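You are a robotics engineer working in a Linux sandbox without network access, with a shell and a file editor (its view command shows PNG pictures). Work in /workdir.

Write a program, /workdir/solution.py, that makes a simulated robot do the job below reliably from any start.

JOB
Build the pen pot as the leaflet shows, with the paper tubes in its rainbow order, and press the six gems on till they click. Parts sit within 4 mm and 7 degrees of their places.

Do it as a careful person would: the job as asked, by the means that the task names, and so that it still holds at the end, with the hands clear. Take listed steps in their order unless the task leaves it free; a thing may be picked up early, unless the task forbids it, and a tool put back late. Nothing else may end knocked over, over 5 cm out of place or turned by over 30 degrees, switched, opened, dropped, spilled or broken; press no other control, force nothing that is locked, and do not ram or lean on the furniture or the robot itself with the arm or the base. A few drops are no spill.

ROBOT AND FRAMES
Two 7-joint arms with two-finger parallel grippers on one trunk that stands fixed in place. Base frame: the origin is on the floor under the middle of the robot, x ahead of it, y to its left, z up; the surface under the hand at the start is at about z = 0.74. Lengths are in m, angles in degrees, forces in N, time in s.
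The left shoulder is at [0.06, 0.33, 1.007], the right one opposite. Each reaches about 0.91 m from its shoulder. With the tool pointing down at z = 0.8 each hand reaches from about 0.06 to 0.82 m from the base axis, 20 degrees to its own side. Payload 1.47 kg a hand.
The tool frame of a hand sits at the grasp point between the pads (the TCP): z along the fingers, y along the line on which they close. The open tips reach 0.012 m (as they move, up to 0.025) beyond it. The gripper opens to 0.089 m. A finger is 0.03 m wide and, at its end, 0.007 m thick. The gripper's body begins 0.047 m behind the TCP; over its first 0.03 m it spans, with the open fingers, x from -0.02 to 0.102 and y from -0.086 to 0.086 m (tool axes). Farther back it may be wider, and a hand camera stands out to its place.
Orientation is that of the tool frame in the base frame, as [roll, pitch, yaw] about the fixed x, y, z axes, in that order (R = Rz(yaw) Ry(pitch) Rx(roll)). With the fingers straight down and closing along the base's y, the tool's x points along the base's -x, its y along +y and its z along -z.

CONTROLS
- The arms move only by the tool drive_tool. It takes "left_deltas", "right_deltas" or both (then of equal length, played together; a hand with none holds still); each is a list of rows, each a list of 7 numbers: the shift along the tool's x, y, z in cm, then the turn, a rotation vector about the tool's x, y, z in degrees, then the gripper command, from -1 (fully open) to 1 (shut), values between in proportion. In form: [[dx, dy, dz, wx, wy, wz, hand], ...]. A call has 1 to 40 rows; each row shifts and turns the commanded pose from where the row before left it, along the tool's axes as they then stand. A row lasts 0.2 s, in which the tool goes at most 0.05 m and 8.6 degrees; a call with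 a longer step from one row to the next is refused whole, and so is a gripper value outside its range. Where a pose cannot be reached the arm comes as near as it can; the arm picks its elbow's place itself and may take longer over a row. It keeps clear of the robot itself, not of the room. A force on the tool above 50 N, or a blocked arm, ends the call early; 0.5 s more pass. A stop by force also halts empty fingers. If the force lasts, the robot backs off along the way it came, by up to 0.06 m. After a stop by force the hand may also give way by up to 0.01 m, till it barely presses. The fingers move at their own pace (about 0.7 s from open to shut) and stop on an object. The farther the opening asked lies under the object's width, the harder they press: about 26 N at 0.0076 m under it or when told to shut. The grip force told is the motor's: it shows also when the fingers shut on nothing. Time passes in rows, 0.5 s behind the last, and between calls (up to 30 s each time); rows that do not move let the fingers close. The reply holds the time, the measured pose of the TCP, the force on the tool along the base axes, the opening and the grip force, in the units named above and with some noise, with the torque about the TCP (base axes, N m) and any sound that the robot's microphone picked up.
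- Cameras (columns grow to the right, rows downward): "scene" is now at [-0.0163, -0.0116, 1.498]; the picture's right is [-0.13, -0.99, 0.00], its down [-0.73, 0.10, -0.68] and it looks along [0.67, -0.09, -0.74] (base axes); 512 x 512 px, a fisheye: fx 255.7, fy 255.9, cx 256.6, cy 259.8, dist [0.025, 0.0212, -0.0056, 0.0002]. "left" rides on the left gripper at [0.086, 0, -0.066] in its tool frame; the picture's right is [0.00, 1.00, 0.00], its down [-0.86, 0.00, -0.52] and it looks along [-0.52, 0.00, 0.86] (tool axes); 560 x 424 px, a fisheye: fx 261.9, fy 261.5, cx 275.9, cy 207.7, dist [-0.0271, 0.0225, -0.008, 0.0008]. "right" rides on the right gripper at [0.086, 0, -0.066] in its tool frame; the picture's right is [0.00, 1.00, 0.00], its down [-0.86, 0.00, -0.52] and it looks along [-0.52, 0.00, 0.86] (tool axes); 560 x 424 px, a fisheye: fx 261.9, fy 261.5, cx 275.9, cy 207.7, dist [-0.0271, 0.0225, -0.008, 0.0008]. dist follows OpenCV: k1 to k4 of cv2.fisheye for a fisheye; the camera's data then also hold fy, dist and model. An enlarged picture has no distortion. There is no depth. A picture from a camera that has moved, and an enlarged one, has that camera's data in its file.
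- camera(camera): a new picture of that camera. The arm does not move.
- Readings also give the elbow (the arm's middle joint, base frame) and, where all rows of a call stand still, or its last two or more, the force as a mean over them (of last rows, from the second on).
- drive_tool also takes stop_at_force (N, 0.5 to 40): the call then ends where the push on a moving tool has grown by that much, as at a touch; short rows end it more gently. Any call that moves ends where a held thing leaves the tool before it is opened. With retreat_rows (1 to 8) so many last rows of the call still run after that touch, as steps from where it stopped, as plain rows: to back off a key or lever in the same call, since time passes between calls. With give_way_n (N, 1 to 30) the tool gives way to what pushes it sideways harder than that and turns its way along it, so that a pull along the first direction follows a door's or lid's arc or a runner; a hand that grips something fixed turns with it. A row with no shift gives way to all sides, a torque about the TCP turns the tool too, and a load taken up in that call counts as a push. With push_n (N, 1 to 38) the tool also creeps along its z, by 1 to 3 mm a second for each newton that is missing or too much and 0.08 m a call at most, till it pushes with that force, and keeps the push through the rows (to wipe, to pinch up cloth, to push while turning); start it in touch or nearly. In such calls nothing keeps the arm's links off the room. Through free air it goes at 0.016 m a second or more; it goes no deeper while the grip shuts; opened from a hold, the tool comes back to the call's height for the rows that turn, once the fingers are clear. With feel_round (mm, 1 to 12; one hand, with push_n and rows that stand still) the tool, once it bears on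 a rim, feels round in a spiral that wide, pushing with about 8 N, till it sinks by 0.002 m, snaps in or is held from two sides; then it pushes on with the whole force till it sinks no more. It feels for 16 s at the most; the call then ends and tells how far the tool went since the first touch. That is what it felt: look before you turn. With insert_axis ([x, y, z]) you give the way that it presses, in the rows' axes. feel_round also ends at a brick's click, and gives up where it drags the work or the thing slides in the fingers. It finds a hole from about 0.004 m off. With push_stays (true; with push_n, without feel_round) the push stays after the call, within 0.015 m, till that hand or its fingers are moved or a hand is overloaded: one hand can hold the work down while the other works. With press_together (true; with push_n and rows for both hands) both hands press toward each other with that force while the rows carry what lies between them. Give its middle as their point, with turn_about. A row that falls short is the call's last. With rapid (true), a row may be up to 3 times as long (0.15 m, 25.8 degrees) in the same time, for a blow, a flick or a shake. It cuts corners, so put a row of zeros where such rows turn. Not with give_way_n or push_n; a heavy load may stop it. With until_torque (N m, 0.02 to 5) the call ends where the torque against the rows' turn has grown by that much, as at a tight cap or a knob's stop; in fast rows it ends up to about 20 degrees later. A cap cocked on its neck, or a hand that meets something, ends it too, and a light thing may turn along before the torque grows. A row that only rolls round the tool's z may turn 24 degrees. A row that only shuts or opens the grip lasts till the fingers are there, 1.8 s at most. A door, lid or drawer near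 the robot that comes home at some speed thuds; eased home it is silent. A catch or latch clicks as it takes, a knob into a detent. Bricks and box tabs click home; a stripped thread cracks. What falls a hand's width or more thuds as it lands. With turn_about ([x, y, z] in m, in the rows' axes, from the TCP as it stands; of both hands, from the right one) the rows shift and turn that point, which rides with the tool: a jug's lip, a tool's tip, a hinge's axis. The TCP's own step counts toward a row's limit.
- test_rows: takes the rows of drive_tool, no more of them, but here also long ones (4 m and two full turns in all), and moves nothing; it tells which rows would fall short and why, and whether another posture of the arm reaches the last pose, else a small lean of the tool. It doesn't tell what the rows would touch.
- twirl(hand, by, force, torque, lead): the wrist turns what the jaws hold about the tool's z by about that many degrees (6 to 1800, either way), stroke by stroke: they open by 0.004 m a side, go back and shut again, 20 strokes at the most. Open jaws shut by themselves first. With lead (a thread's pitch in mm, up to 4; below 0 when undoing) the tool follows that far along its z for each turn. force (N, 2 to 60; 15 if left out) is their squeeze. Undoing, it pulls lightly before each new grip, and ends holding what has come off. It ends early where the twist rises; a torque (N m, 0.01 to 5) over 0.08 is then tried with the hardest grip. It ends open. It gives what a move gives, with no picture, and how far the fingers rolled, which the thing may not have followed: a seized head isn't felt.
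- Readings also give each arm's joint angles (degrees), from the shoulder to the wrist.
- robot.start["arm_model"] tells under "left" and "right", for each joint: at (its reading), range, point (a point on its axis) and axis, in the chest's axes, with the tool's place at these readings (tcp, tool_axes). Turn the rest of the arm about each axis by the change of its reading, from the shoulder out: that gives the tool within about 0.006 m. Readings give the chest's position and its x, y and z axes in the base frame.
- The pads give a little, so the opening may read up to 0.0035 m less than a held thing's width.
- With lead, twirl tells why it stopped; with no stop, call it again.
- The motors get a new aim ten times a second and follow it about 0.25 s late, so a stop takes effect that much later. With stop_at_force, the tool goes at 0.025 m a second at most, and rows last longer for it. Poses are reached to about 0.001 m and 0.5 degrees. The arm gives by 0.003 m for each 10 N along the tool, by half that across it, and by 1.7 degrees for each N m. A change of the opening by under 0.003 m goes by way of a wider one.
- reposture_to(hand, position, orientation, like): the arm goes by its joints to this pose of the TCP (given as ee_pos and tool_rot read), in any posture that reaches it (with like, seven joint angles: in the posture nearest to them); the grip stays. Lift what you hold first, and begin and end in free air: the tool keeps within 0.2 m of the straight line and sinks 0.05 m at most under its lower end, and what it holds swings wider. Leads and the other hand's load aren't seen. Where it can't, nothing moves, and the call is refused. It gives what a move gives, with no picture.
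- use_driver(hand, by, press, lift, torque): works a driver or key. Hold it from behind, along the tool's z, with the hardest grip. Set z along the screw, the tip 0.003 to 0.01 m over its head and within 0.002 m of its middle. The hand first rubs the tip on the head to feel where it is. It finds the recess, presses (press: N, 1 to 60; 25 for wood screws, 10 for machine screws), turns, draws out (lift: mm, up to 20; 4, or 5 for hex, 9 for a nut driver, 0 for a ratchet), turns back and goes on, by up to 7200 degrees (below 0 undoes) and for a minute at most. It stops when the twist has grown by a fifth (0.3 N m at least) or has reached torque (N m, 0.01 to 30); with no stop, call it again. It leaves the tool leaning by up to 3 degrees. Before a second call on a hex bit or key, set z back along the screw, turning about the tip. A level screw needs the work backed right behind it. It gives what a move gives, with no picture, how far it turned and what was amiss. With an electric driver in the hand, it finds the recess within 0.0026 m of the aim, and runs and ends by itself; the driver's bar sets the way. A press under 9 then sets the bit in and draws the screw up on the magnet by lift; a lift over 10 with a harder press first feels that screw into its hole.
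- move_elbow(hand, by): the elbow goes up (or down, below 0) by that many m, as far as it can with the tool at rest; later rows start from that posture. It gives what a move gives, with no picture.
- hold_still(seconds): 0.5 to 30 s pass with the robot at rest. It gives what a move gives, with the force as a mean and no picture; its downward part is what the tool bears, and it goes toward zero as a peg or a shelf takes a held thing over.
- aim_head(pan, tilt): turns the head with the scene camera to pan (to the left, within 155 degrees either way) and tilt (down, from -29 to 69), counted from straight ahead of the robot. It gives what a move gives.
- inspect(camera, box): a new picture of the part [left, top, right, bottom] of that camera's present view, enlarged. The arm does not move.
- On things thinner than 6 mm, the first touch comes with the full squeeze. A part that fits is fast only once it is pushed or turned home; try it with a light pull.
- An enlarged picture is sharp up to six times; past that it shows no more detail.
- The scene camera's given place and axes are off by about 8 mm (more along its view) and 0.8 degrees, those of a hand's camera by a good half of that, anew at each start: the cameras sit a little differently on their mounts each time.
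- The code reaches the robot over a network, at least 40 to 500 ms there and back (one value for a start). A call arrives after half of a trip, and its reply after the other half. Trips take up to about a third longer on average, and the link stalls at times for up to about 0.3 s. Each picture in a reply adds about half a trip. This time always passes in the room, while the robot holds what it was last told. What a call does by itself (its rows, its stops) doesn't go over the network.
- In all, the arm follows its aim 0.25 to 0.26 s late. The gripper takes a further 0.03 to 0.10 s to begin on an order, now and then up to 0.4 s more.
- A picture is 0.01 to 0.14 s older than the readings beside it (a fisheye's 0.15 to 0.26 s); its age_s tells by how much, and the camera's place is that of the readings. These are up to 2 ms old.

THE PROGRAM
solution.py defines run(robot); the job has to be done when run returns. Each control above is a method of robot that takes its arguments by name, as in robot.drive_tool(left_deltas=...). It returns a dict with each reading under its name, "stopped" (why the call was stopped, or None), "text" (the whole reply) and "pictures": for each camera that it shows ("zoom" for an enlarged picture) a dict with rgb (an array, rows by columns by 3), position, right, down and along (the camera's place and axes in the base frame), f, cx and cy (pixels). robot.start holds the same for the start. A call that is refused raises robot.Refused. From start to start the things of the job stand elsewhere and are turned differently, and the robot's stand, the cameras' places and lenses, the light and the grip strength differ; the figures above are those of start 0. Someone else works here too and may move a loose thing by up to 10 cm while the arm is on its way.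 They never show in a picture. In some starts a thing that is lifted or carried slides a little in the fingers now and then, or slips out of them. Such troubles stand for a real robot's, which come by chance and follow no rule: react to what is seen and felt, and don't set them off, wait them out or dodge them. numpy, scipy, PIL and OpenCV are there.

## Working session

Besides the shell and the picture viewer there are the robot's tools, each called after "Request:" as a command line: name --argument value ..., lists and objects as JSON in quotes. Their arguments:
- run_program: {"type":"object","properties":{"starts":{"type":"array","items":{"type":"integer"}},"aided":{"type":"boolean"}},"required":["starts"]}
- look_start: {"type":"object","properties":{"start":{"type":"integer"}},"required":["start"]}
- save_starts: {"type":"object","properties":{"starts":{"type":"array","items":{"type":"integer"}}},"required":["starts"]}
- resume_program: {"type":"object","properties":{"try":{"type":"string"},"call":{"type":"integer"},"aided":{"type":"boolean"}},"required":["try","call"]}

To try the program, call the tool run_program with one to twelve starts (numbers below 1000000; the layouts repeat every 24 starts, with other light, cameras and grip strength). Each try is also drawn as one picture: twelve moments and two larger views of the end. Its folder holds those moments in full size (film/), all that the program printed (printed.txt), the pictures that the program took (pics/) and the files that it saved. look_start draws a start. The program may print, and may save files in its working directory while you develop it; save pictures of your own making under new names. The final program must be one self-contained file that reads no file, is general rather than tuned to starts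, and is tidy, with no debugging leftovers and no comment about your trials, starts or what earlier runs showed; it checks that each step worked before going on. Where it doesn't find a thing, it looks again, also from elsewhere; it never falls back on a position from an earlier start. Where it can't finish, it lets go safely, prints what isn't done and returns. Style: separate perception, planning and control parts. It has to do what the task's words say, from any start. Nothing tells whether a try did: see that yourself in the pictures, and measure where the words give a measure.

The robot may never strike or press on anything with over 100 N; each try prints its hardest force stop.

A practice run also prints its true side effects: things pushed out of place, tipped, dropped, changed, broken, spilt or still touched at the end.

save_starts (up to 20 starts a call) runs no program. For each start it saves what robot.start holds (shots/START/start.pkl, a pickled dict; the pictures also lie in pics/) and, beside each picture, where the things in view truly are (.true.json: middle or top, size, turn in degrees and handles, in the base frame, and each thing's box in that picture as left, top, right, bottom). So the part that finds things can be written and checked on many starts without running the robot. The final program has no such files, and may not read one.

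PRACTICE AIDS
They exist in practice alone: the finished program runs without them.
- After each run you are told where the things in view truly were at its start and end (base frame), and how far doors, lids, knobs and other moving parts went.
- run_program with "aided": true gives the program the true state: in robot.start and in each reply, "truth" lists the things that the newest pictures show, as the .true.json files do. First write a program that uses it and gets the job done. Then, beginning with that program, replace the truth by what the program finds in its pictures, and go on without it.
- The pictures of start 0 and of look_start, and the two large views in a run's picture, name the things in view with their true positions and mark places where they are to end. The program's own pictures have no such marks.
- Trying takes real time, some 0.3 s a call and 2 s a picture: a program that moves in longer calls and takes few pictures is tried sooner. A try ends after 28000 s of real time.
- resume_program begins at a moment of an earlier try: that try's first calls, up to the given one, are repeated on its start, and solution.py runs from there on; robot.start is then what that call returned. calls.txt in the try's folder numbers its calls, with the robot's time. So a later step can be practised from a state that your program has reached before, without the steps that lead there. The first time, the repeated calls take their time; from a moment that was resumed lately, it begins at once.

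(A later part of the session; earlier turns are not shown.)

```bash
cd /workdir && cat src/b_perception.py
```

```text
# ======================================================================================================
# Perception
# ======================================================================================================

MAT_RGB = np.array([178.0, 150.0, 108.0])  # pictures are balanced so that the mat has this colour
HUES = {  # hue, its half range, least and most saturation
    "red": (358, 13, 0.50, 2), "orange": (22, 7, 0.58, 2), "yellow": (50, 9, 0.55, 2),
    "green": (135, 40, 0.30, 2), "blue": (213, 25, 0.35, 2), "purple": (270, 25, 0.25, 2),
    "pink": (328, 18, 0.40, 2), "brown": (30, 8, 0.51, 2), "cream": (42, 25, 0.09, 0.28),
}
LYING = toward(np.arange(0, 180, 5.0))


def ramp(x, middle, width):
    return np.clip((x - middle) / width + 0.5, 0, 1)


def blurred(image, sigma):
    return cv2.GaussianBlur(image, (0, 0), sigma)


def sample(image, pixels, outside=0.0):
    """The image's values at an array of sub-pixel places."""
    flat = pixels.reshape(-1, 2).astype(np.float32)
    block = np.vstack([flat, np.zeros((-len(flat) % 1024, 2), np.float32)]).reshape(-1, 1024, 2)
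    values = cv2.remap(image, block, None, cv2.INTER_LINEAR, borderValue=(outside,) * 4)
    return values.reshape(-1, *image.shape[2:])[:len(flat)].reshape(pixels.shape[:-1] + image.shape[2:])


class View:
    """An undistorted picture and the pose of the camera that took it."""

    def __init__(self, rgb, camera, focal, centre, tool=None):
        self.rgb, self.camera, self.focal, self.centre = rgb, camera, focal, np.array(centre, float)
        self.tool = tool
        self._shares = {}

    def project(self, points):
        local = (np.asarray(points) - self.camera.p) @ self.camera.R
        return self.centre + self.focal * local[..., :2] / np.maximum(local[..., 2:], 1e-3)

    def on_level(self, pixels, z):
        flat = (np.asarray(pixels) - self.centre) / self.focal
        rays = np.concatenate([flat, np.ones_like(flat[..., :1])], -1) @ self.camera.R.T
        return self.camera.p + rays * (z - self.camera.p[2]) / np.minimum(rays[..., 2:], -1e-3)

    def scale(self, point):
        """Pixels a metre at this point."""
        return self.focal / max((point - self.camera.p) @ self.camera.axis, 1e-3)

    def shows(self, pixels):
        return np.all((pixels >= 0) & (pixels <= np.array(self.rgb.shape[1::-1]) - 1), axis=-1)

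    @cached_property
    def hsv(self):
        return cv2.split(cv2.cvtColor(blurred(self.rgb, 0.8), cv2.COLOR_RGB2HSV))

    @cached_property
    def redness(self):
        return np.log((self.rgb[..., 0] + 12) / (self.rgb[..., 1] + 12))

    def share(self, colour):
        """How far each pixel has this colour, 0 to 1."""
        if colour not in self._shares:
            hue, saturation, value = self.hsv
            if colour == "black":
                share = ramp(-value, -85, 30) * ramp(-saturation * value, -22, 10)
            else:
                middle, spread, least, most = HUES[colour]
                share = (ramp(-np.abs(wrap(hue - middle)), -spread, spread / 2) * ramp(saturation, least, 0.08)
                         * ramp(-saturation, -most, 0.08) * ramp(saturation * value, 12, 8))
            self._shares[colour] = share.astype(np.float32)
        return self._shares[colour]

    def spots(self, colour, spacing):
        """Pixels of this colour, on a grid."""
        step = max(1, int(spacing))
        return np.argwhere(self.share(colour)[::step, ::step] > 0.4)[:, ::-1] * float(step)


def stitch(views, corners, focal):
    """One picture from several enlargements of the same camera, just wide enough for the corners."""
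    pixels = View(None, views[0].camera, focal, (0, 0)).project(corners)
    centre, size = -pixels.min(0), np.ptp(pixels, axis=0).astype(int)
    whole = np.zeros((size[1], size[0], 3), np.float32)
    for view in sorted(views, key=lambda v: v.focal):
        k = focal / view.focal
        warp = np.column_stack([k * np.eye(2), centre - k * view.centre])
        cv2.warpAffine(view.rgb, warp, tuple(map(int, size)), whole, borderMode=cv2.BORDER_TRANSPARENT)
    return View(whole, views[0].camera, focal, centre)


def white_balance(view, base):
    """Gains that give the mat round the base its standard colour."""
    pixels = view.project(base + np.vstack([ring(r, 0, 90) for r in (0.065, 0.075, 0.085)]))
    colours = sample(view.rgb, pixels[view.shows(pixels)])
    brightness = colours.sum(axis=1)
    return (MAT_RGB / np.median(colours[brightness >= np.median(brightness)], axis=0)).astype(np.float32)


# ---------------------------------------------- Finding -----------------------------------------------

def best_of(scores, places, least, spacing, count=8):
    """Indices of the highest scores that keep their distance from each other."""
    chosen, scores = [], scores.copy()
    while len(chosen) < count and len(scores) and scores.max() > least:
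        chosen.append(int(scores.argmax()))
        scores[apart(places, places[chosen[-1]]) < spacing] = -1
    return chosen


def find_discs(view, level, inside, outside):
    """Places on a level where the picture is black at the offsets inside and not at those outside.

    Returns (score, place), the best first.
    """
    black = view.share("black")
    scale = view.scale(view.on_level(np.array(black.shape[::-1]) / 2, level))
    spots = view.spots("black", 0.008 * scale)
    cells = np.round(view.on_level(spots, level)[:, None, :2] / 0.008 + ring(4, 0, 8)[:, :2]).reshape(-1, 2)
    cells = np.unique(cells[np.abs(cells).max(axis=1) < 150], axis=0)
    if not len(cells):
        return []

    def contrast(places):
        return (sample(black, view.project(places[:, None] + inside)).mean(axis=1)
                - sample(black, view.project(places[:, None] + outside), 0.5).mean(axis=1))

    places = np.column_stack([cells * 0.008, np.full(len(cells), level)])
    fine = np.mgrid[-6:7, -6:7, :1].reshape(3, -1).T * 0.001
    found = []
    for i in best_of(contrast(places), places, 0.1, 0.04):
        scores = contrast(places[i] + fine)
        found.append((float(scores.max()), places[i] + fine[scores >= scores.max() - 0.02].mean(axis=0)))
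    return sorted(found, key=lambda f: -f[0])


def find_base(view, mat):
    """The middle of the base at mat level: a black disc with a ring of pale pegs; None if not seen."""
    inside = np.vstack([ring(0.041, 0, 24), ring(0.006, 0, 6), ring(0.0485, 0, 24)])
    pegs = ring(PEG_CIRCLE, PEG_HEIGHT - BASE_HEIGHT - 0.006, 60)
    rated = []
    for score, place in find_discs(view, mat + BASE_HEIGHT, inside, ring(0.059, -0.004, 32)):
        middle = sample(view.share("black"), view.project(place + ring(0.004, 0, 8))).mean()
        pale = 1 - sample(view.share("black"), view.project(place + pegs), 1.0).mean()
        if score > 0.35 and middle > 0.3 and pale > 0.25:
            rated.append((score, place - BASE_HEIGHT * UP))
    return rated[0][1] if rated else None


def find_collars(view, mat):
    inside = np.vstack([ring(0.023, 0, 16), ring(0.031, 0, 20), ring(0.040, 0, 32)])
    outside = np.vstack([ring(0.054, -0.009, 32), ring(0.008, -0.004, 8), ring(0.003, -0.004, 3)])
    return [Part(COLLAR, "black", Pose(place - COLLAR.height * UP), score)
            for score, place in find_discs(view, mat + COLLAR.height, inside, outside) if score > 0.4]


def rod_contrast(view, kind, colour, middles, axes):
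    """How much better the colour fills the outline of each cylinder than the band round it."""
    sight = unit(middles - view.camera.p)
    side = unit(np.cross(axes, sight))
    along = np.cross(sight, side)
    bulge = np.cross(axes, side)
    bulge *= np.sign(dot(bulge, along))
    half, r, gap = axes * kind.height / 2, kind.radius, 0.003
    inside = [half * s + side * r * t for s in np.linspace(-1, 1, 7) for t in (-0.5, 0, 0.5)]
    inside += [(half + bulge * r * 0.6) * s for s in (-1, -1, 1, 1)]
    flanks = [half * s + side * (r + gap) * t for s in np.linspace(-0.9, 0.9, 5) for t in (-1, 1)]
    ends = [(half + bulge * r + along * gap * t) * s for s in (-1, 1) for t in (0.7, 2)]

    def mean(offsets):
        return sample(view.share(colour), view.project(middles + np.array(offsets))).mean(axis=0)

    return mean(inside) - 0.7 * mean(flanks) - 0.3 * mean(ends)


def find_rods(view, kind, colour, mat, axes):
    """Tubes or liners of this colour that rest on the mat with their axis along one of those given."""
    scale = view.scale(view.on_level(np.array(view.rgb.shape[1::-1]) / 2, mat + kind.height / 2))
    spots = view.spots(colour, max(0.002, kind.radius / 6) * scale)
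    if not len(spots):
        return []
    middles, directions = [], []
    for axis in axes:
        places = view.on_level(spots, mat + rest_height(kind, axis))
        spine = places + np.multiply.outer(np.linspace(-0.45, 0.45, 5), axis * kind.height)[:, None]
        places = places[sample(view.share(colour), view.project(spine)).mean(axis=0) > 0.5]
        middles.append(places)
        directions.append(np.tile(axis, (len(places), 1)))
    middles, directions = np.vstack(middles), np.vstack(directions)
    if not len(middles):
        return []
    scores = np.concatenate([rod_contrast(view, kind, colour, middles[i:i + 20000], directions[i:i + 20000])
                             for i in range(0, len(middles), 20000)])
    return [part_about(kind, colour, middles[i], directions[i], float(scores[i]))
            for i in best_of(scores, middles, 0.35, 2 * kind.radius)]


def find_gems(view, mat):
    """Pink patches, taken for standing gems and rated by how near their size is to a gem's."""
    _, _, stats, centres = cv2.connectedComponentsWithStats((view.share("pink") > 0.5).astype(np.uint8))
    gems = []
    for area, centre in zip(stats[1:, cv2.CC_STAT_AREA], centres[1:]):
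        place = view.on_level(centre, mat + 0.008)
        size = area / (2.7 * (GEM.radius * view.scale(place)) ** 2)
        if 0.04 < size < 4:
            gems.append(Part(GEM, "pink", Pose(place - 0.008 * UP), min(size, 1.0)))
    return sorted(gems, key=lambda gem: -gem.score)


def distinct(view, parts):
    """The parts, best first, without those that only explain the same patch of the picture again."""
    kept, outlines = [], []
    for part in sorted(parts, key=lambda p: -p.score):
        spine = view.project(np.linspace(part.pose.p, part.top, 9))
        covered = [any(cv2.pointPolygonTest(o, tuple(pixel), False) >= 0 for o in outlines) for pixel in spine]
        if np.mean(covered) < 0.4:
            kept.append(part)
            outlines.append(cv2.convexHull(view.project(part.pose(part.kind.hull)).astype(np.float32)))
    return kept


def find_parts(view, kind, colour, mat):
    """Likely places of such parts, the best first; good to a few millimetres."""
    if kind is GEM:
        return find_gems(view, mat)
    if kind is COLLAR:
        return find_collars(view, mat)
    lying = [replace(rod, score=rod.score - 0.2) for rod in find_rods(view, kind, colour, mat, LYING)]
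    return distinct(view, find_rods(view, kind, colour, mat, [UP]) + lying)


def find_leaflet(view, base):
    """The leaflet, from the lower edge of the cream patch behind the base; None if not seen."""
    cell = 0.002
    grid = np.moveaxis(np.mgrid[0.08:0.45:cell, -0.5:0.5:cell, :1], 0, -1)[:, :, 0] + base - MAT_THICKNESS * UP
    cream = (blurred(sample(view.share("cream"), view.project(grid)), 1) > 0.5).astype(np.uint8)
    cream = cv2.morphologyEx(cream, cv2.MORPH_OPEN, np.ones((5, 5), np.uint8))
    count, labels, stats, _ = cv2.connectedComponentsWithStats(cream)
    large = [i for i in range(1, count) if stats[i, cv2.CC_STAT_AREA] * cell ** 2 > 0.004]
    if not large:
        return None
    hull = cv2.approxPolyDP(cv2.convexHull(cv2.findNonZero(np.isin(labels, large).astype(np.uint8))), 3, True)
    corners = grid[hull[:, 0, 1], hull[:, 0, 0]]
    edges = [(a, b) for a, b in zip(corners, np.roll(corners, 1, axis=0))
             if 0.3 < abs(a[1] - b[1]) < 0.6 and abs(a[0] - b[0]) < 0.5 * abs(a[1] - b[1])]
    if not edges:
        return None
    a, b = min(edges, key=lambda edge: edge[0][0] + edge[1][0])
    facing = turn(UP, wrap(heading(a - b) - 90, 180))
    return Leaflet(Pose((a + b) / 2 - 0.005 * facing[:, 0], facing), apart(a, b) / 2 + 0.015)


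# --------------------------------------------- Measuring ----------------------------------------------

def robust_fit(misfit, x, trust=1.0, rounds=4):
    """Least squares that lets outliers go; misfits and unknowns both come in units of their spread."""
    for _ in range(rounds):
        errors = misfit(x)
        slopes = np.column_stack([(misfit(x + step) - errors) / 1e-4 for step in 1e-4 * np.eye(len(x))])
        step = np.zeros(len(x))
        for _ in range(5):
            weighted = slopes.T * trust / (1 + (errors + slopes @ step) ** 2)
            step = -np.linalg.solve(weighted @ slopes + np.eye(len(x)), weighted @ errors + x)
        x = x + step
    return x


def glints(view, size, point):
    """Pixels of the pale grey dots, of about this size, that lie on black: beads and studs."""
    sigma = 0.28 * size * view.scale(point)
    grey = np.minimum(view.rgb.min(axis=2), 130)
    peak = blurred(grey, sigma) - blurred(grey, 2.8 * sigma)
    window = np.ones((2 * int(1.5 * sigma) + 1,) * 2, np.uint8)
    _, saturation, _ = view.hsv
    rows, columns = np.nonzero((peak == cv2.dilate(peak, window)) & (peak > 5) & (saturation < 0.3)
                               & (blurred(view.share("black"), 4 * sigma) > 0.3))
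    pixels = np.column_stack([columns, rows]).astype(float)
    if len(pixels):
        for step in np.eye(2):
            before, here, after = (sample(peak, pixels + k * step) for k in (-1, 0, 1))
            pixels += np.outer(np.clip(0.5 * (before - after) / (before - 2 * here + after - 1e-9), -1, 1), step)
    return pixels


def find_beads(view, near):
    """Pixels of the beads round the base's rim, and the middle of their circle."""
    pixels = glints(view, 0.003, near)
    places = view.on_level(pixels, near[2] + BEAD_HEIGHT)
    trials = near + np.mgrid[-20:21, -20:21, :1].reshape(3, -1).T * 0.0015
    distances = apart(trials[:, None], places[None])
    radii = BEAD_CIRCLE * np.linspace(0.94, 1.06, 7)
    hits = np.abs(distances - radii[:, None, None]) < 0.0016
    radius, trial = np.unravel_index(hits.sum(axis=2).argmax(), hits.shape[:2])
    return pixels[hits[radius, trial]], trials[trial]


def peg_phase(view, base):
    """Direction of the pegs, within their spacing, from the pale dots they make on the black base."""
    angles = np.arange(360.0)
    tips = view.project(base + PEG_CIRCLE * toward(angles) + (PEG_HEIGHT - 0.002) * UP)
    return np.sum(sample(view.hsv[2], tips) * np.exp(12j * np.radians(angles)))


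def calibrate(shots, mounts, base):
    """Fit the hand cameras' mounts and the base's pose to the beads.

    shots holds (side, view, bead pixels). Returns the mounts, the pose and the typical misfit.
    """
    sides = sorted(mounts)
    spread = np.r_[np.tile([0.006] * 3 + [0.8] * 3, len(sides)), 0.02, 0.02, 0.005, 2.0]
    phase = np.degrees(np.angle(sum(peg_phase(view, find_beads(view, base)[1]) for _, view, _ in shots))) / 12

    def unpack(x):
        step = x * spread
        fitted = {side: mounts[side].nudged(step[6 * i:6 * i + 6]) for i, side in enumerate(sides)}
        return fitted, base + step[-4:-1], phase + step[-1]

    def misfit(x, by_angle=True):
        fitted, middle, angle = unpack(x)
        errors = []
        for side, view, pixels in shots:
            seen = View(None, view.tool @ fitted[side], view.focal, view.centre)
            places = seen.on_level(pixels, middle[2] + BEAD_HEIGHT) - middle
            errors.append(np.hypot(places[:, 0], places[:, 1]) - BEAD_CIRCLE)
            if by_angle:
                errors.append(BEAD_CIRCLE * np.radians(wrap(heading(places) - angle, 360 / BEAD_COUNT)))
        return np.concatenate(errors)

    x = np.zeros(len(spread))
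    for noise in (0.01, 0.002, 0.0005):
        x = robust_fit(lambda x: misfit(x, False) / noise, x, (noise / 0.0005) ** 2 * 0.1)
    x = robust_fit(lambda x: misfit(x) / 0.0005, x, 0.1, 6)
    fitted, middle, angle = unpack(x)
    return fitted, Pose(middle, turn(UP, angle)), np.median(np.abs(misfit(x)))


def outline(view, part):
    """Points of the part, in its own frame, where the view should show an edge, and the edges' normals."""
    kind, pose = part.kind, part.pose
    eye = pose.inverse()(view.camera.p)
    off_axis = math.hypot(eye[0], eye[1]) + 1e-9
    outward = ring(1.0, 0, 60)
    profile = np.array([(kind.bore, kind.profile[0][1]), *kind.profile, (kind.bore, kind.height)])
    faces = unit(np.diff(profile, axis=0)[:, ::-1] * (1, -1))
    facing = [(n[0] * (outward @ eye - r) + n[1] * (eye[2] - h)) / np.linalg.norm(eye - h * UP)
              for n, (r, h) in zip(faces, profile)]
    points, tangents = [], []
    for i, (r, h) in enumerate(profile):
        seen = np.max(facing[max(i - 1, 0):i + 1], axis=0) > (0.3 if r == kind.bore else 0.0)
        if r:
            points.append(r * outward[seen] + h * UP)
            tangents.append(np.cross(UP, outward[seen]))
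    for n, (r0, h0), (r1, h1) in zip(faces[1:-1], profile[1:], profile[2:]):
        grazing = (r0 - n[1] / n[0] * (eye[2] - h0)) / off_axis
        for side in (-1, 1) if abs(grazing) < 0.9 else ():
            way = toward(heading(eye) + side * math.degrees(math.acos(grazing)))
            count = min(30, round(6 * (h1 - h0) / kind.radius)) + 2
            points.append(np.linspace(r0 * way + h0 * UP, r1 * way + h1 * UP, count)[1:-1])
            tangents.append(np.tile(unit((r1 - r0) * way + (h1 - h0) * UP), (count - 2, 1)))
    points, tangents = np.vstack(points), np.vstack(tangents)
    pixels = view.project(pose(points))
    normals = unit(view.project(pose(points + 1e-4 * tangents)) - pixels)[:, ::-1] * (1, -1)
    return points[view.shows(pixels)], normals[view.shows(pixels)]


def edge_image(view, part):
    """The picture in which the part's edges stand out best, scaled so that a clear edge is a step of 1."""
    image = np.sqrt(view.rgb) / 1.5
    if part.kind is GEM:
        image = np.dstack([image, 5 * view.redness.clip(0.05, 0.6)])
    return blurred(image.astype(np.float32), 1.0)


def edge_strength(image, pixels, normals):
    step = sample(image, pixels + 1.5 * normals, np.nan) - sample(image, pixels - 1.5 * normals, np.nan)
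    return np.nan_to_num(np.linalg.norm(step, axis=-1))


def nearest_edges(image, pixels, normals, span):
    """For each point, the way along its normal to the clearest edge near it, and that edge's strength."""
    ways = np.arange(-math.ceil(span) - 1, math.ceil(span) + 1.1, 0.5)
    strength = edge_strength(image, pixels[:, None] + ways[:, None] * normals[:, None], normals[:, None])
    crest = (strength[:, 1:-1] >= strength[:, :-2]) & (strength[:, 1:-1] > strength[:, 2:])
    best = (np.sqrt(strength[:, 1:-1]) * crest * np.exp(-0.5 * (ways[1:-1] / span) ** 2)).argmax(axis=1)
    rows = np.arange(len(best))
    before, here, after = (strength[rows, best + k] for k in range(3))
    fine = np.clip(0.5 * (before - after) / (before - 2 * here + after - 1e-9), -1, 1)
    return ways[best + 1] + 0.5 * fine, here * crest[rows, best]


def edge_support(view, image, part):
    """The share of the part's outline along which the picture has an edge."""
    points, normals = outline(view, part)
    if len(points) < 20:
        return 0.0
    tolerance = 0.7 + 0.0003 * view.scale(part.middle)
    ways, strength = nearest_edges(image, view.project(part.pose(points)), normals, 2 * tolerance)
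    return float(np.mean(ramp(strength, 0.3, 0.3) * (np.abs(ways) < tolerance)))


def shift_onto_edges(view, image, part, steps):
    """The part after that one of the shifts which lays its outline on the most edges."""
    points, normals = outline(view, part)
    if len(points) < 20:
        return part
    pixels = view.project(part.pose(points) + steps[:, None])
    scores = np.sqrt(np.minimum(edge_strength(image, pixels, normals), 2)).mean(axis=1)
    return part.at(part.pose.shifted(steps[scores.argmax()]))


def studs_seen(view, collar):
    """Which of the collar's studs show near their places, and their pixels."""
    pixels = glints(view, 0.005, collar.top)
    if not len(pixels):
        return np.zeros(0, int), pixels
    distances = np.linalg.norm(view.project(collar.pose(STUD_GLINTS))[:, None] - pixels, axis=-1)
    seen = np.flatnonzero(distances.min(axis=1) < 0.003 * view.scale(collar.top))
    return seen, pixels[distances.argmin(axis=1)[seen]]


def turned_to_studs(view, collar):
    """The collar turned about its axis until its studs lie on those in the picture."""
    local = collar.pose.inverse()(view.on_level(glints(view, 0.005, collar.top), collar.top[2] + 0.003))
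    local = local[np.abs(np.hypot(local[:, 0], local[:, 1]) - STUD_CIRCLE) < 0.004]
    if not len(local):
        return collar
    offsets = wrap(heading(local)[:, None] - heading(local), 60)
    leader = (np.abs(offsets) < 6).sum(axis=0).argmax()
    angle = wrap(heading(local[leader]) + np.median(offsets[np.abs(offsets[:, leader]) < 6, leader]), 60)
    return collar.at(collar.pose @ Pose(R=turn(UP, angle)))


def fit_outline(view, image, part, play, axes=np.eye(3), pivot=None, prior=None):
    """Fit the part's pose to the picture. It may leave the prior by about play: three shifts, three turns."""
    prior = prior or part.pose
    pivot = prior((0, 0, part.kind.height / 2)) if pivot is None else pivot
    play = np.maximum(play, 1e-6)
    spin = part.pose.R @ prior.R.T
    x = np.r_[(part.pose.p - pivot - spin @ (prior.p - pivot)) @ axes, turn_between(np.eye(3), spin) @ axes] / play
    scale = view.scale(part.middle)
    studs, stud_pixels = studs_seen(view, part) if part.kind is COLLAR else (np.zeros(0, int), np.zeros((0, 2)))
    for span in (0.0012, 0.0009, 0.0006, 0.0004, 0.0004):
        points, normals = outline(view, part)
        if len(points) < 20:
            break
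        pixels = view.project(part.pose(points))
        ways, strength = nearest_edges(image, pixels, normals, 1 + span * scale)
        edges = pixels + ways[:, None] * normals
        trust = np.r_[0.2 * ramp(strength, 0.3, 0.4), np.ones(2 * len(studs))]

        def misfit(x):
            pose = prior.nudged(x * play, axes, pivot)
            return np.r_[dot(view.project(pose(points)) - edges, normals)[:, 0],
                         (view.project(pose(STUD_GLINTS[studs])) - stud_pixels).ravel()] / (0.5 + 0.2 * span * scale)

        x = robust_fit(misfit, x, trust, 2)
        part = part.at(prior.nudged(x * play, axes, pivot))
    return replace(part, score=edge_support(view, image, part))


def flat_steps(span, count, axes=np.eye(3)[:2]):
    """Shifts on a square grid in the plane of two axes."""
    return np.mgrid[-count:count + 1, -count:count + 1].reshape(2, -1).T * (span / count) @ axes


def measure_at(view, guess, play, span=0.004):
    """The part that lies within about span of the guess, seen from above."""
    image = edge_image(view, guess)
    part = shift_onto_edges(view, image, guess, flat_steps(span, round(span / 0.0004)))
    if part.kind is COLLAR:
        part = turned_to_studs(view, part)
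    return fit_outline(view, image, part, play)


def pink_patches(view, gem):
    """Where this gem would show pink, and where the picture shows pink near it."""
    def painted(points):
        hull = cv2.convexHull(np.round(view.project(gem.pose(points))).astype(np.int32))
        return cv2.fillConvexPoly(np.zeros(view.rgb.shape[:2], np.uint8), hull, 1)

    circles = [ring(r, h, 24) for r, h in GEM.profile]
    pink = painted(np.vstack(circles[1:]))
    if gem.pose.inverse()(view.camera.p)[2] < CUP_HEIGHT:
        pink &= 1 - painted(np.vstack(circles[:2]))
    return pink, (view.redness > 0.36) & painted(1.6 * GEM.hull - 0.003 * UP)


def pink_overlap(view, gem):
    expected, seen = pink_patches(view, gem)
    return np.count_nonzero(expected & seen) / max(np.count_nonzero(expected | seen), 1)


def onto_pink(view, gem):
    """The gem moved, at its level, until the pink it would show is centred on the pink that is there."""
    for _ in range(3):
        moments = [cv2.moments(patch, True) for patch in pink_patches(view, gem)]
        if not all(m["m00"] for m in moments):
            break
        expected, seen = (view.on_level(np.array([m["m10"], m["m01"]]) / m["m00"], gem.middle[2]) for m in moments)
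        gem = gem.at(gem.pose.shifted(seen - expected))
    return replace(gem, score=pink_overlap(view, gem))


def gem_attitudes(view, gem, mat):
    """The likeliest ways in which a gem may lie to show the pink patch at which this one was found."""
    pixel = view.project(gem.pose.p + 0.008 * UP)

    def laid(axis, floor):
        stone = view.on_level(pixel, floor + rest_height(GEM, axis) + 0.002 * axis[2])
        return onto_pink(view, part_about(GEM, "pink", stone - 0.002 * axis, axis))

    floors = (mat, mat - MAT_THICKNESS)
    standing = max((laid(UP, floor) for floor in floors), key=lambda way: way.score)
    if standing.score > 0.9:
        return [standing]
    on_side = toward(np.arange(0, 360, 15.0))
    toppled = [laid(axis, floor) for axis in np.vstack([on_side, unit(on_side - UP), -UP]) for floor in floors]
    return [standing] + sorted(toppled, key=lambda way: -way.score)[:5]


def measure_loose(view, guess, mat):
    """The guess made exact, and set on the mat or the table where it rests on one of them."""
    lean = 5 if guess.kind is COLLAR else 2
    spin = 10 if guess.kind is COLLAR or not guess.stands else 0
    part = measure_at(view, guess, [0.01, 0.01, 0.006, lean, lean, spin], 0.0012 if guess.kind is GEM else 0.004)
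    level = min(mat, mat - MAT_THICKNESS, key=lambda z: abs(z - part.lowest))
    if part.lowest > mat + 0.006:
        return part
    ray = part.middle - view.camera.p
    part = part.at(part.pose.shifted(ray * (level - part.lowest) / ray[2]))
    if part.kind is not TUBE and part.pose.tilt < 2.5:
        part, lean = part.at(Pose(part.pose.p, tipped_to(part.pose.axis).T @ part.pose.R)), 0
        part = part.at(part.pose.shifted((level - part.lowest) * UP))
    return fit_outline(view, edge_image(view, part), part, [0.01, 0.01, 0.001 * (lean > 2), lean, lean, spin])


def sight(view, like, mat, within):
    """The part of this kind and colour that lies nearest to where it was thought to be, or None."""
    kind, colour = like.kind, like.colour
    if kind in (TUBE, LINER):
        groups = [find_rods(view, kind, colour, mat, axes) for axes in ([UP], LYING)]
    else:
        groups = [[part for part in find_parts(view, kind, colour, mat) if part.score > 0.1]]
    guesses = []
    for group in groups:
        near = [part for part in group if apart(part.middle, like.middle) < within]
        guesses += sorted(near, key=lambda part: apart(part.middle, like.middle) / 0.1 - part.score)[:1]
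    if kind is GEM and guesses:
        guesses = gem_attitudes(view, guesses[0], mat)
    parts = [measure_loose(view, guess, mat) for guess in guesses]
    if kind is GEM:
        parts = [replace(part, score=(part.score + pink_overlap(view, part)) / 2) for part in parts]
    return max((part for part in parts if part.score > 0.4), key=lambda part: part.score, default=None)
```

```bash
cd /workdir && cat devlib.py && cat tl.py && cat test_survey.py
```

```text
import numpy as np, cv2, pickle, math
from scipy.spatial.transform import Rotation as Rot
def rpy(r): return Rot.from_euler('xyz',r,degrees=True).as_matrix()
def Rz(a): return Rot.from_euler('z',a,degrees=True).as_matrix()
def Ry(a): return Rot.from_euler('y',a,degrees=True).as_matrix()
def Rx(a): return Rot.from_euler('x',a,degrees=True).as_matrix()
DOWN=np.diag([-1.,1,-1])
def down(yaw=0,tilt=0): return Rz(yaw)@Ry(-tilt)@DOWN
def project(p,P):
    P=np.asarray(P,float)-p['position']
    x,y,z=P@p['right'],P@p['down'],P@p['along']
    if p.get('model')=='fisheye':
        r=np.hypot(x,y)+1e-12; th=np.arctan2(r,z); k=p['dist']; t2=th*th
        d=th*(1+t2*(k[0]+t2*(k[1]+t2*(k[2]+t2*k[3]))))
        return np.stack([p['cx']+p['f']*d*x/r,p['cy']+p['fy']*d*y/r],-1)
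    return np.stack([p['cx']+p['f']*x/z,p['cy']+p['f']*y/z],-1)
class Bot:
    def __init__(s,robot):
        s.r=robot; s.last=robot.start; s.grip={'left':-1,'right':-1}; s.n=0; s.pics={}
        s.pics.update(robot.start['pictures']); s.log=[]
    def take(s,r):
        if 'left_ee_pos' in r: s.last=r
        s.pics.update(r.get('pictures',{})); return r
    def pose(s,h): return np.array(s.last[h+'_ee_pos']),rpy(s.last[h+'_tool_rot'])
    def rows(s,p0,R0,p,R,g,step=0.04,ang=8):
        rv=Rot.from_matrix(R0.T@R).as_rotvec(degrees=True)
        n=max(1,math.ceil(np.linalg.norm(p-p0)/step),math.ceil(np.linalg.norm(rv)/ang))
        out=[];Rc=R0
        for i in range(n):
            out.append([*(Rc.T@(p-p0)/n*100),*(rv/n),g]); Rc=Rc@Rot.from_rotvec(rv/n,degrees=True).as_matrix()
        return [[float(v) for v in r] for r in out]
    def move(s,h,p=None,R=None,g=None,step=0.04,d=None,**kw):
        p0,R0=s.pose(h)
        if g is not None: s.grip[h]=g
        if d is not None: p=p0+np.array(d)
        rows=s.rows(p0,R0,p0 if p is None else np.array(p,float),R0 if R is None else R,s.grip[h],step)
        for i in range(0,len(rows),40):
            r=s.take(s.r.drive_tool(**{h+'_deltas':rows[i:i+40]},**kw))
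        if r['stopped']: print('STOP',r['stopped'])
        return r
    def cam(s,c):
        return s.take(s.r.camera(camera=c))['pictures'][c]
    def zoom(s,c,P,half):
        p=s.cam(c); u,v=project(p,P)
        z=s.take(s.r.inspect(camera=c,box=[int(u-half),int(v-half),int(u+half),int(v+half)]))['pictures']['zoom']
        return z
    def box(s,c,b):
        return s.take(s.r.inspect(camera=c,box=[int(x) for x in b]))['pictures']['zoom']
SH={'left':np.array([0.06,0.33,1.007]),'right':np.array([0.06,-0.33,1.007])}
def ori(psi,t=0):
    "camera side heading psi, fingers leaning t toward it"
    return Rz(psi)@Ry(-t)@np.diag([1.,-1,-1])
def natural(h,p,R):
    z=R[:,2]; v=p-0.2468*z-SH[h]; out=v-(v@z)*z; out/=np.linalg.norm(out)
    w=v-0.076*out; d=np.linalg.norm(w)
    n=np.cross(out,z)   # axis of joints 4 and 6
    l1,l2=math.hypot(.293,.0525),math.hypot(.0775,.3425)
    if d>l1+l2: return None,d
    a=math.acos((l1*l1+d*d-l2*l2)/(2*l1*d)); bend=math.pi-math.acos((l1*l1+l2*l2-d*d)/(2*l1*l2))
    turn=lambda u,t: Rot.from_rotvec(n*t).apply(u)
    o1,o2=math.atan2(.0525,.293),math.atan2(.0775,.3425)
    up=turn(w/d,-a-o1); j4=bend+o1+o2; fore=turn(up,j4)
    j6=math.atan2(np.cross(fore,z)@n,fore@z)
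    M=np.stack([np.cross(n,up),n,up],1)
    j1,j2,j3=Rot.from_matrix(M).as_euler('ZYZ')
    if abs(j1)>math.pi/2: j1,j2,j3=j1-math.copysign(math.pi,j1),-j2,j3-math.copysign(math.pi,j3)
    j7=math.atan2(np.cross(out,R[:,0])@z,out@R[:,0])
    s=-1 if h=='left' else 1
    return np.degrees([s*j1,j2,s*j3,j4,0,j6,s*j7]),d
def repost(b,h,p,R):
    q,d=natural(h,np.array(p),R)
    return b.take(b.r.reposture_to(hand=h,position=[float(x) for x in p],orientation=[float(x) for x in Rot.from_matrix(R).as_euler('xyz',degrees=True)],like=[float(x) for x in q]))
def brief(b,h,tag=''):
    r=b.last
    print(tag,h,r['clock'],r[h+'_ee_pos'],r[h+'_tool_rot'],'q',r[h+'_joint angles'],'F',r[h+'_wrist_force'],'o',r[h+'_opening'],r[h+'_finger_force'],r['stopped'] or '')
C0=np.array([[0,1,0],[-.8563,0,-.5165],[-.5165,0,.8563]]).T
CAL1={'left':np.array([1.4531,0.819,4.8425,-3.8704,-1.6472,-5.4254])/1e3,'right':np.array([-1.1209,1.0796,4.8232,-4.497,5.7504,1.2867])/1e3}
def fix(z,p,r,x):
    R=rpy(r);z=dict(z);C=R@C0;z['position']=p+R@[.0863,0,-.0664]+C@x[:3];C=C@Rot.from_rotvec(x[3:]).as_matrix();z['right'],z['down'],z['along']=C.T
    z['tcp']=np.array(p);z['R']=R
    return z
def circle(c,r,n=48):
    a=np.linspace(0,2*np.pi,n);return np.array(c)+r*np.c_[np.cos(a),np.sin(a),0*a]
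def draw(im,z,P,col=(0,255,0),s=1):
    cv2.polylines(im,[np.round(((project(z,P)+.5)*s-.5)*16).astype(np.int32)],False,col,1,cv2.LINE_AA,4)
def exact(b,h,p,R,g=None,tol=0.0003,show=False):
    b.move(h,p,R,g)
    for i in range(4):
        b.take(b.r.hold_still(seconds=0.5))
        q,Q=b.pose(h); e=np.array(p)-q; a=Rot.from_matrix(R@Q.T).as_rotvec(degrees=True)
        if show: print('   err',(e*1000).round(1),a.round(2))
        if np.linalg.norm(e)<tol and np.linalg.norm(a)<0.2: break
        b.move(h,p,R)
def shot(b,h,P,half,tag=None):
    z=b.zoom(h,P,half); z=fix(z,b.last[h+'_ee_pos'],b.last[h+'_tool_rot'],CAL1[h]); b.log.append((tag,z,dict((k,v) for k,v in b.last.items() if k not in('pictures','text')))); return z
def hand(o): return float(1-2*o/0.089)
def still(b,s=0.5): return b.take(b.r.hold_still(seconds=s))
def sound(r):
    return [l for l in r['text'].split('\n') if ':' not in l[:30] or 'sound' in l or 'heard' in l]
def reach(o): return float(np.interp(o,[0,.014,.025,.043,.06,.075,.089],[.0243,.0252,.0252,.0238,.0212,.0175,.0125]))
def shift(b,h,d,step=0.04,g=None,**kw):
    p,R=b.pose(h); return b.move(h,p+np.array(d),R,g,step,**kw)
def heard(r):
    t=[l for l in r['text'].split('\n') if not l.startswith(('left','right','chest','head p','clock'))]
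    if t: print('   >>',t)
from lib import *
import pickle,time,sys
np.set_printoptions(precision=1,suppress=True,linewidth=170)
def asview(z,g=1): return View(z['rgb'].astype(np.float32)*np.float32(g),Pose(z['position'],np.stack([z['right'],z['down'],z['along']],1)),z['f'],(z['cx'],z['cy']),Pose(z['tcp'],z['R']) if 'tcp' in z else None)
def show(v,parts,tag='',size=400,crop=False):
    im=(255*(v.rgb.clip(0,255)/255)**.8).astype(np.uint8)[:,:,::-1].copy(); k=size/max(im.shape[:2])
    im=cv2.resize(im,None,fx=k,fy=k,interpolation=cv2.INTER_AREA if k<1 else cv2.INTER_CUBIC)
    for p in parts:
        if p is None: continue
        pts=outline(v,p)[0]
        if p.kind is COLLAR: pts=np.vstack([pts,STUD_GLINTS])
        for q in v.project(p.pose(pts)): cv2.circle(im,tuple(np.round(((q+.5)*k-.5)*16).astype(int).clip(-30000,30000)),8,(0,255,0),-1,cv2.LINE_AA,4)
    out=np.zeros((size,size,3),np.uint8); out[:im.shape[0],:im.shape[1]]=im[:size,:size]
    cv2.putText(out,str(tag),(3,14),0,.5,(0,255,255),1); return out
def sheet(ims,cols,name='v/b.png'):
    while len(ims)%cols: ims.append(ims[0]*0)
    cv2.imwrite(name,np.vstack([np.hstack(ims[i:i+cols]) for i in range(0,len(ims),cols)]))
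def tell(p): return None if p is None else f'{p} foot {p.pose.p*1000} top {p.top*1000} tilt {p.pose.tilt:.1f} yaw {heading(p.pose.R[:,0]):.1f} axis {heading(p.pose.axis):.0f} sc {p.score:.2f}'
from lib import *
import pickle,time,sys
np.set_printoptions(precision=3,suppress=True,linewidth=170)
def asview(z,g=1): return View(z['rgb'].astype(np.float32)*g,Pose(z['position'],np.stack([z['right'],z['down'],z['along']],1)),z['f'],(z['cx'],z['cy']))
ims=[]
for s in (0,2,3,6,7,10,29,35):
    log=pickle.load(open(f'runs/008_start{s}/log.pkl','rb')); t0=time.time()
    corners=np.array([[x,y,z] for x in(.28,.95) for y in(-.62,.62) for z in(.74,.8)])
    v=stitch([asview(l[1]) for l in log[1:4]],corners,1000)
    v.rgb*=150/np.median(v.rgb[...,1][v.rgb[...,1]>0])
    B=find_base(v,.748); g=white_balance(v,B); v=View(v.rgb*g,v.camera,v.focal,v.centre)
    L=find_leaflet(v,B); print(s,B,g,L and (L.foot.p-B,heading(L.foot.R[:,0]).round(1),round(L.half_width,3)))
    im=v.rgb.clip(0,255).astype(np.uint8)[:,:,::-1].copy()
    if L: cv2.polylines(im,[v.project(L.foot([[0,-L.half_width,0],[0,L.half_width,0],[L.HEIGHT*L.SLOPE,L.half_width,L.HEIGHT],[L.HEIGHT*L.SLOPE,-L.half_width,L.HEIGHT]])).astype(np.int32)],True,(0,255,0))
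    out=''
    for k,c,n in [(TUBE,c,2) for c in RAINBOW]+[(LINER,'brown',1),(COLLAR,'black',1),(GEM,'pink',6)]:
        ps=[p for p in find_parts(v,k,c,.748) if -.25<p.middle[0]-B[0]<.3 and abs(p.middle[1]-B[1])<.6 and not(L and L.hides(v.camera.p,p.pose.p+.008*UP))]
        out+=f' {c}:'+','.join(f'{p.score:.2f}{"" if p.stands else "L"}' for p in ps[:n+2])
        for p in ps[:n]:
            cv2.polylines(im,[cv2.convexHull(v.project(p.pose(k.hull)).astype(np.int32))],True,(255,255,0))
    print('   ',out,round(time.time()-t0,1))
    ims.append(cv2.resize(im,(1000,380),interpolation=cv2.INTER_AREA))
cv2.imwrite('v/b.png',np.vstack([np.hstack(ims[i:i+2]) for i in range(0,8,2)]))
```

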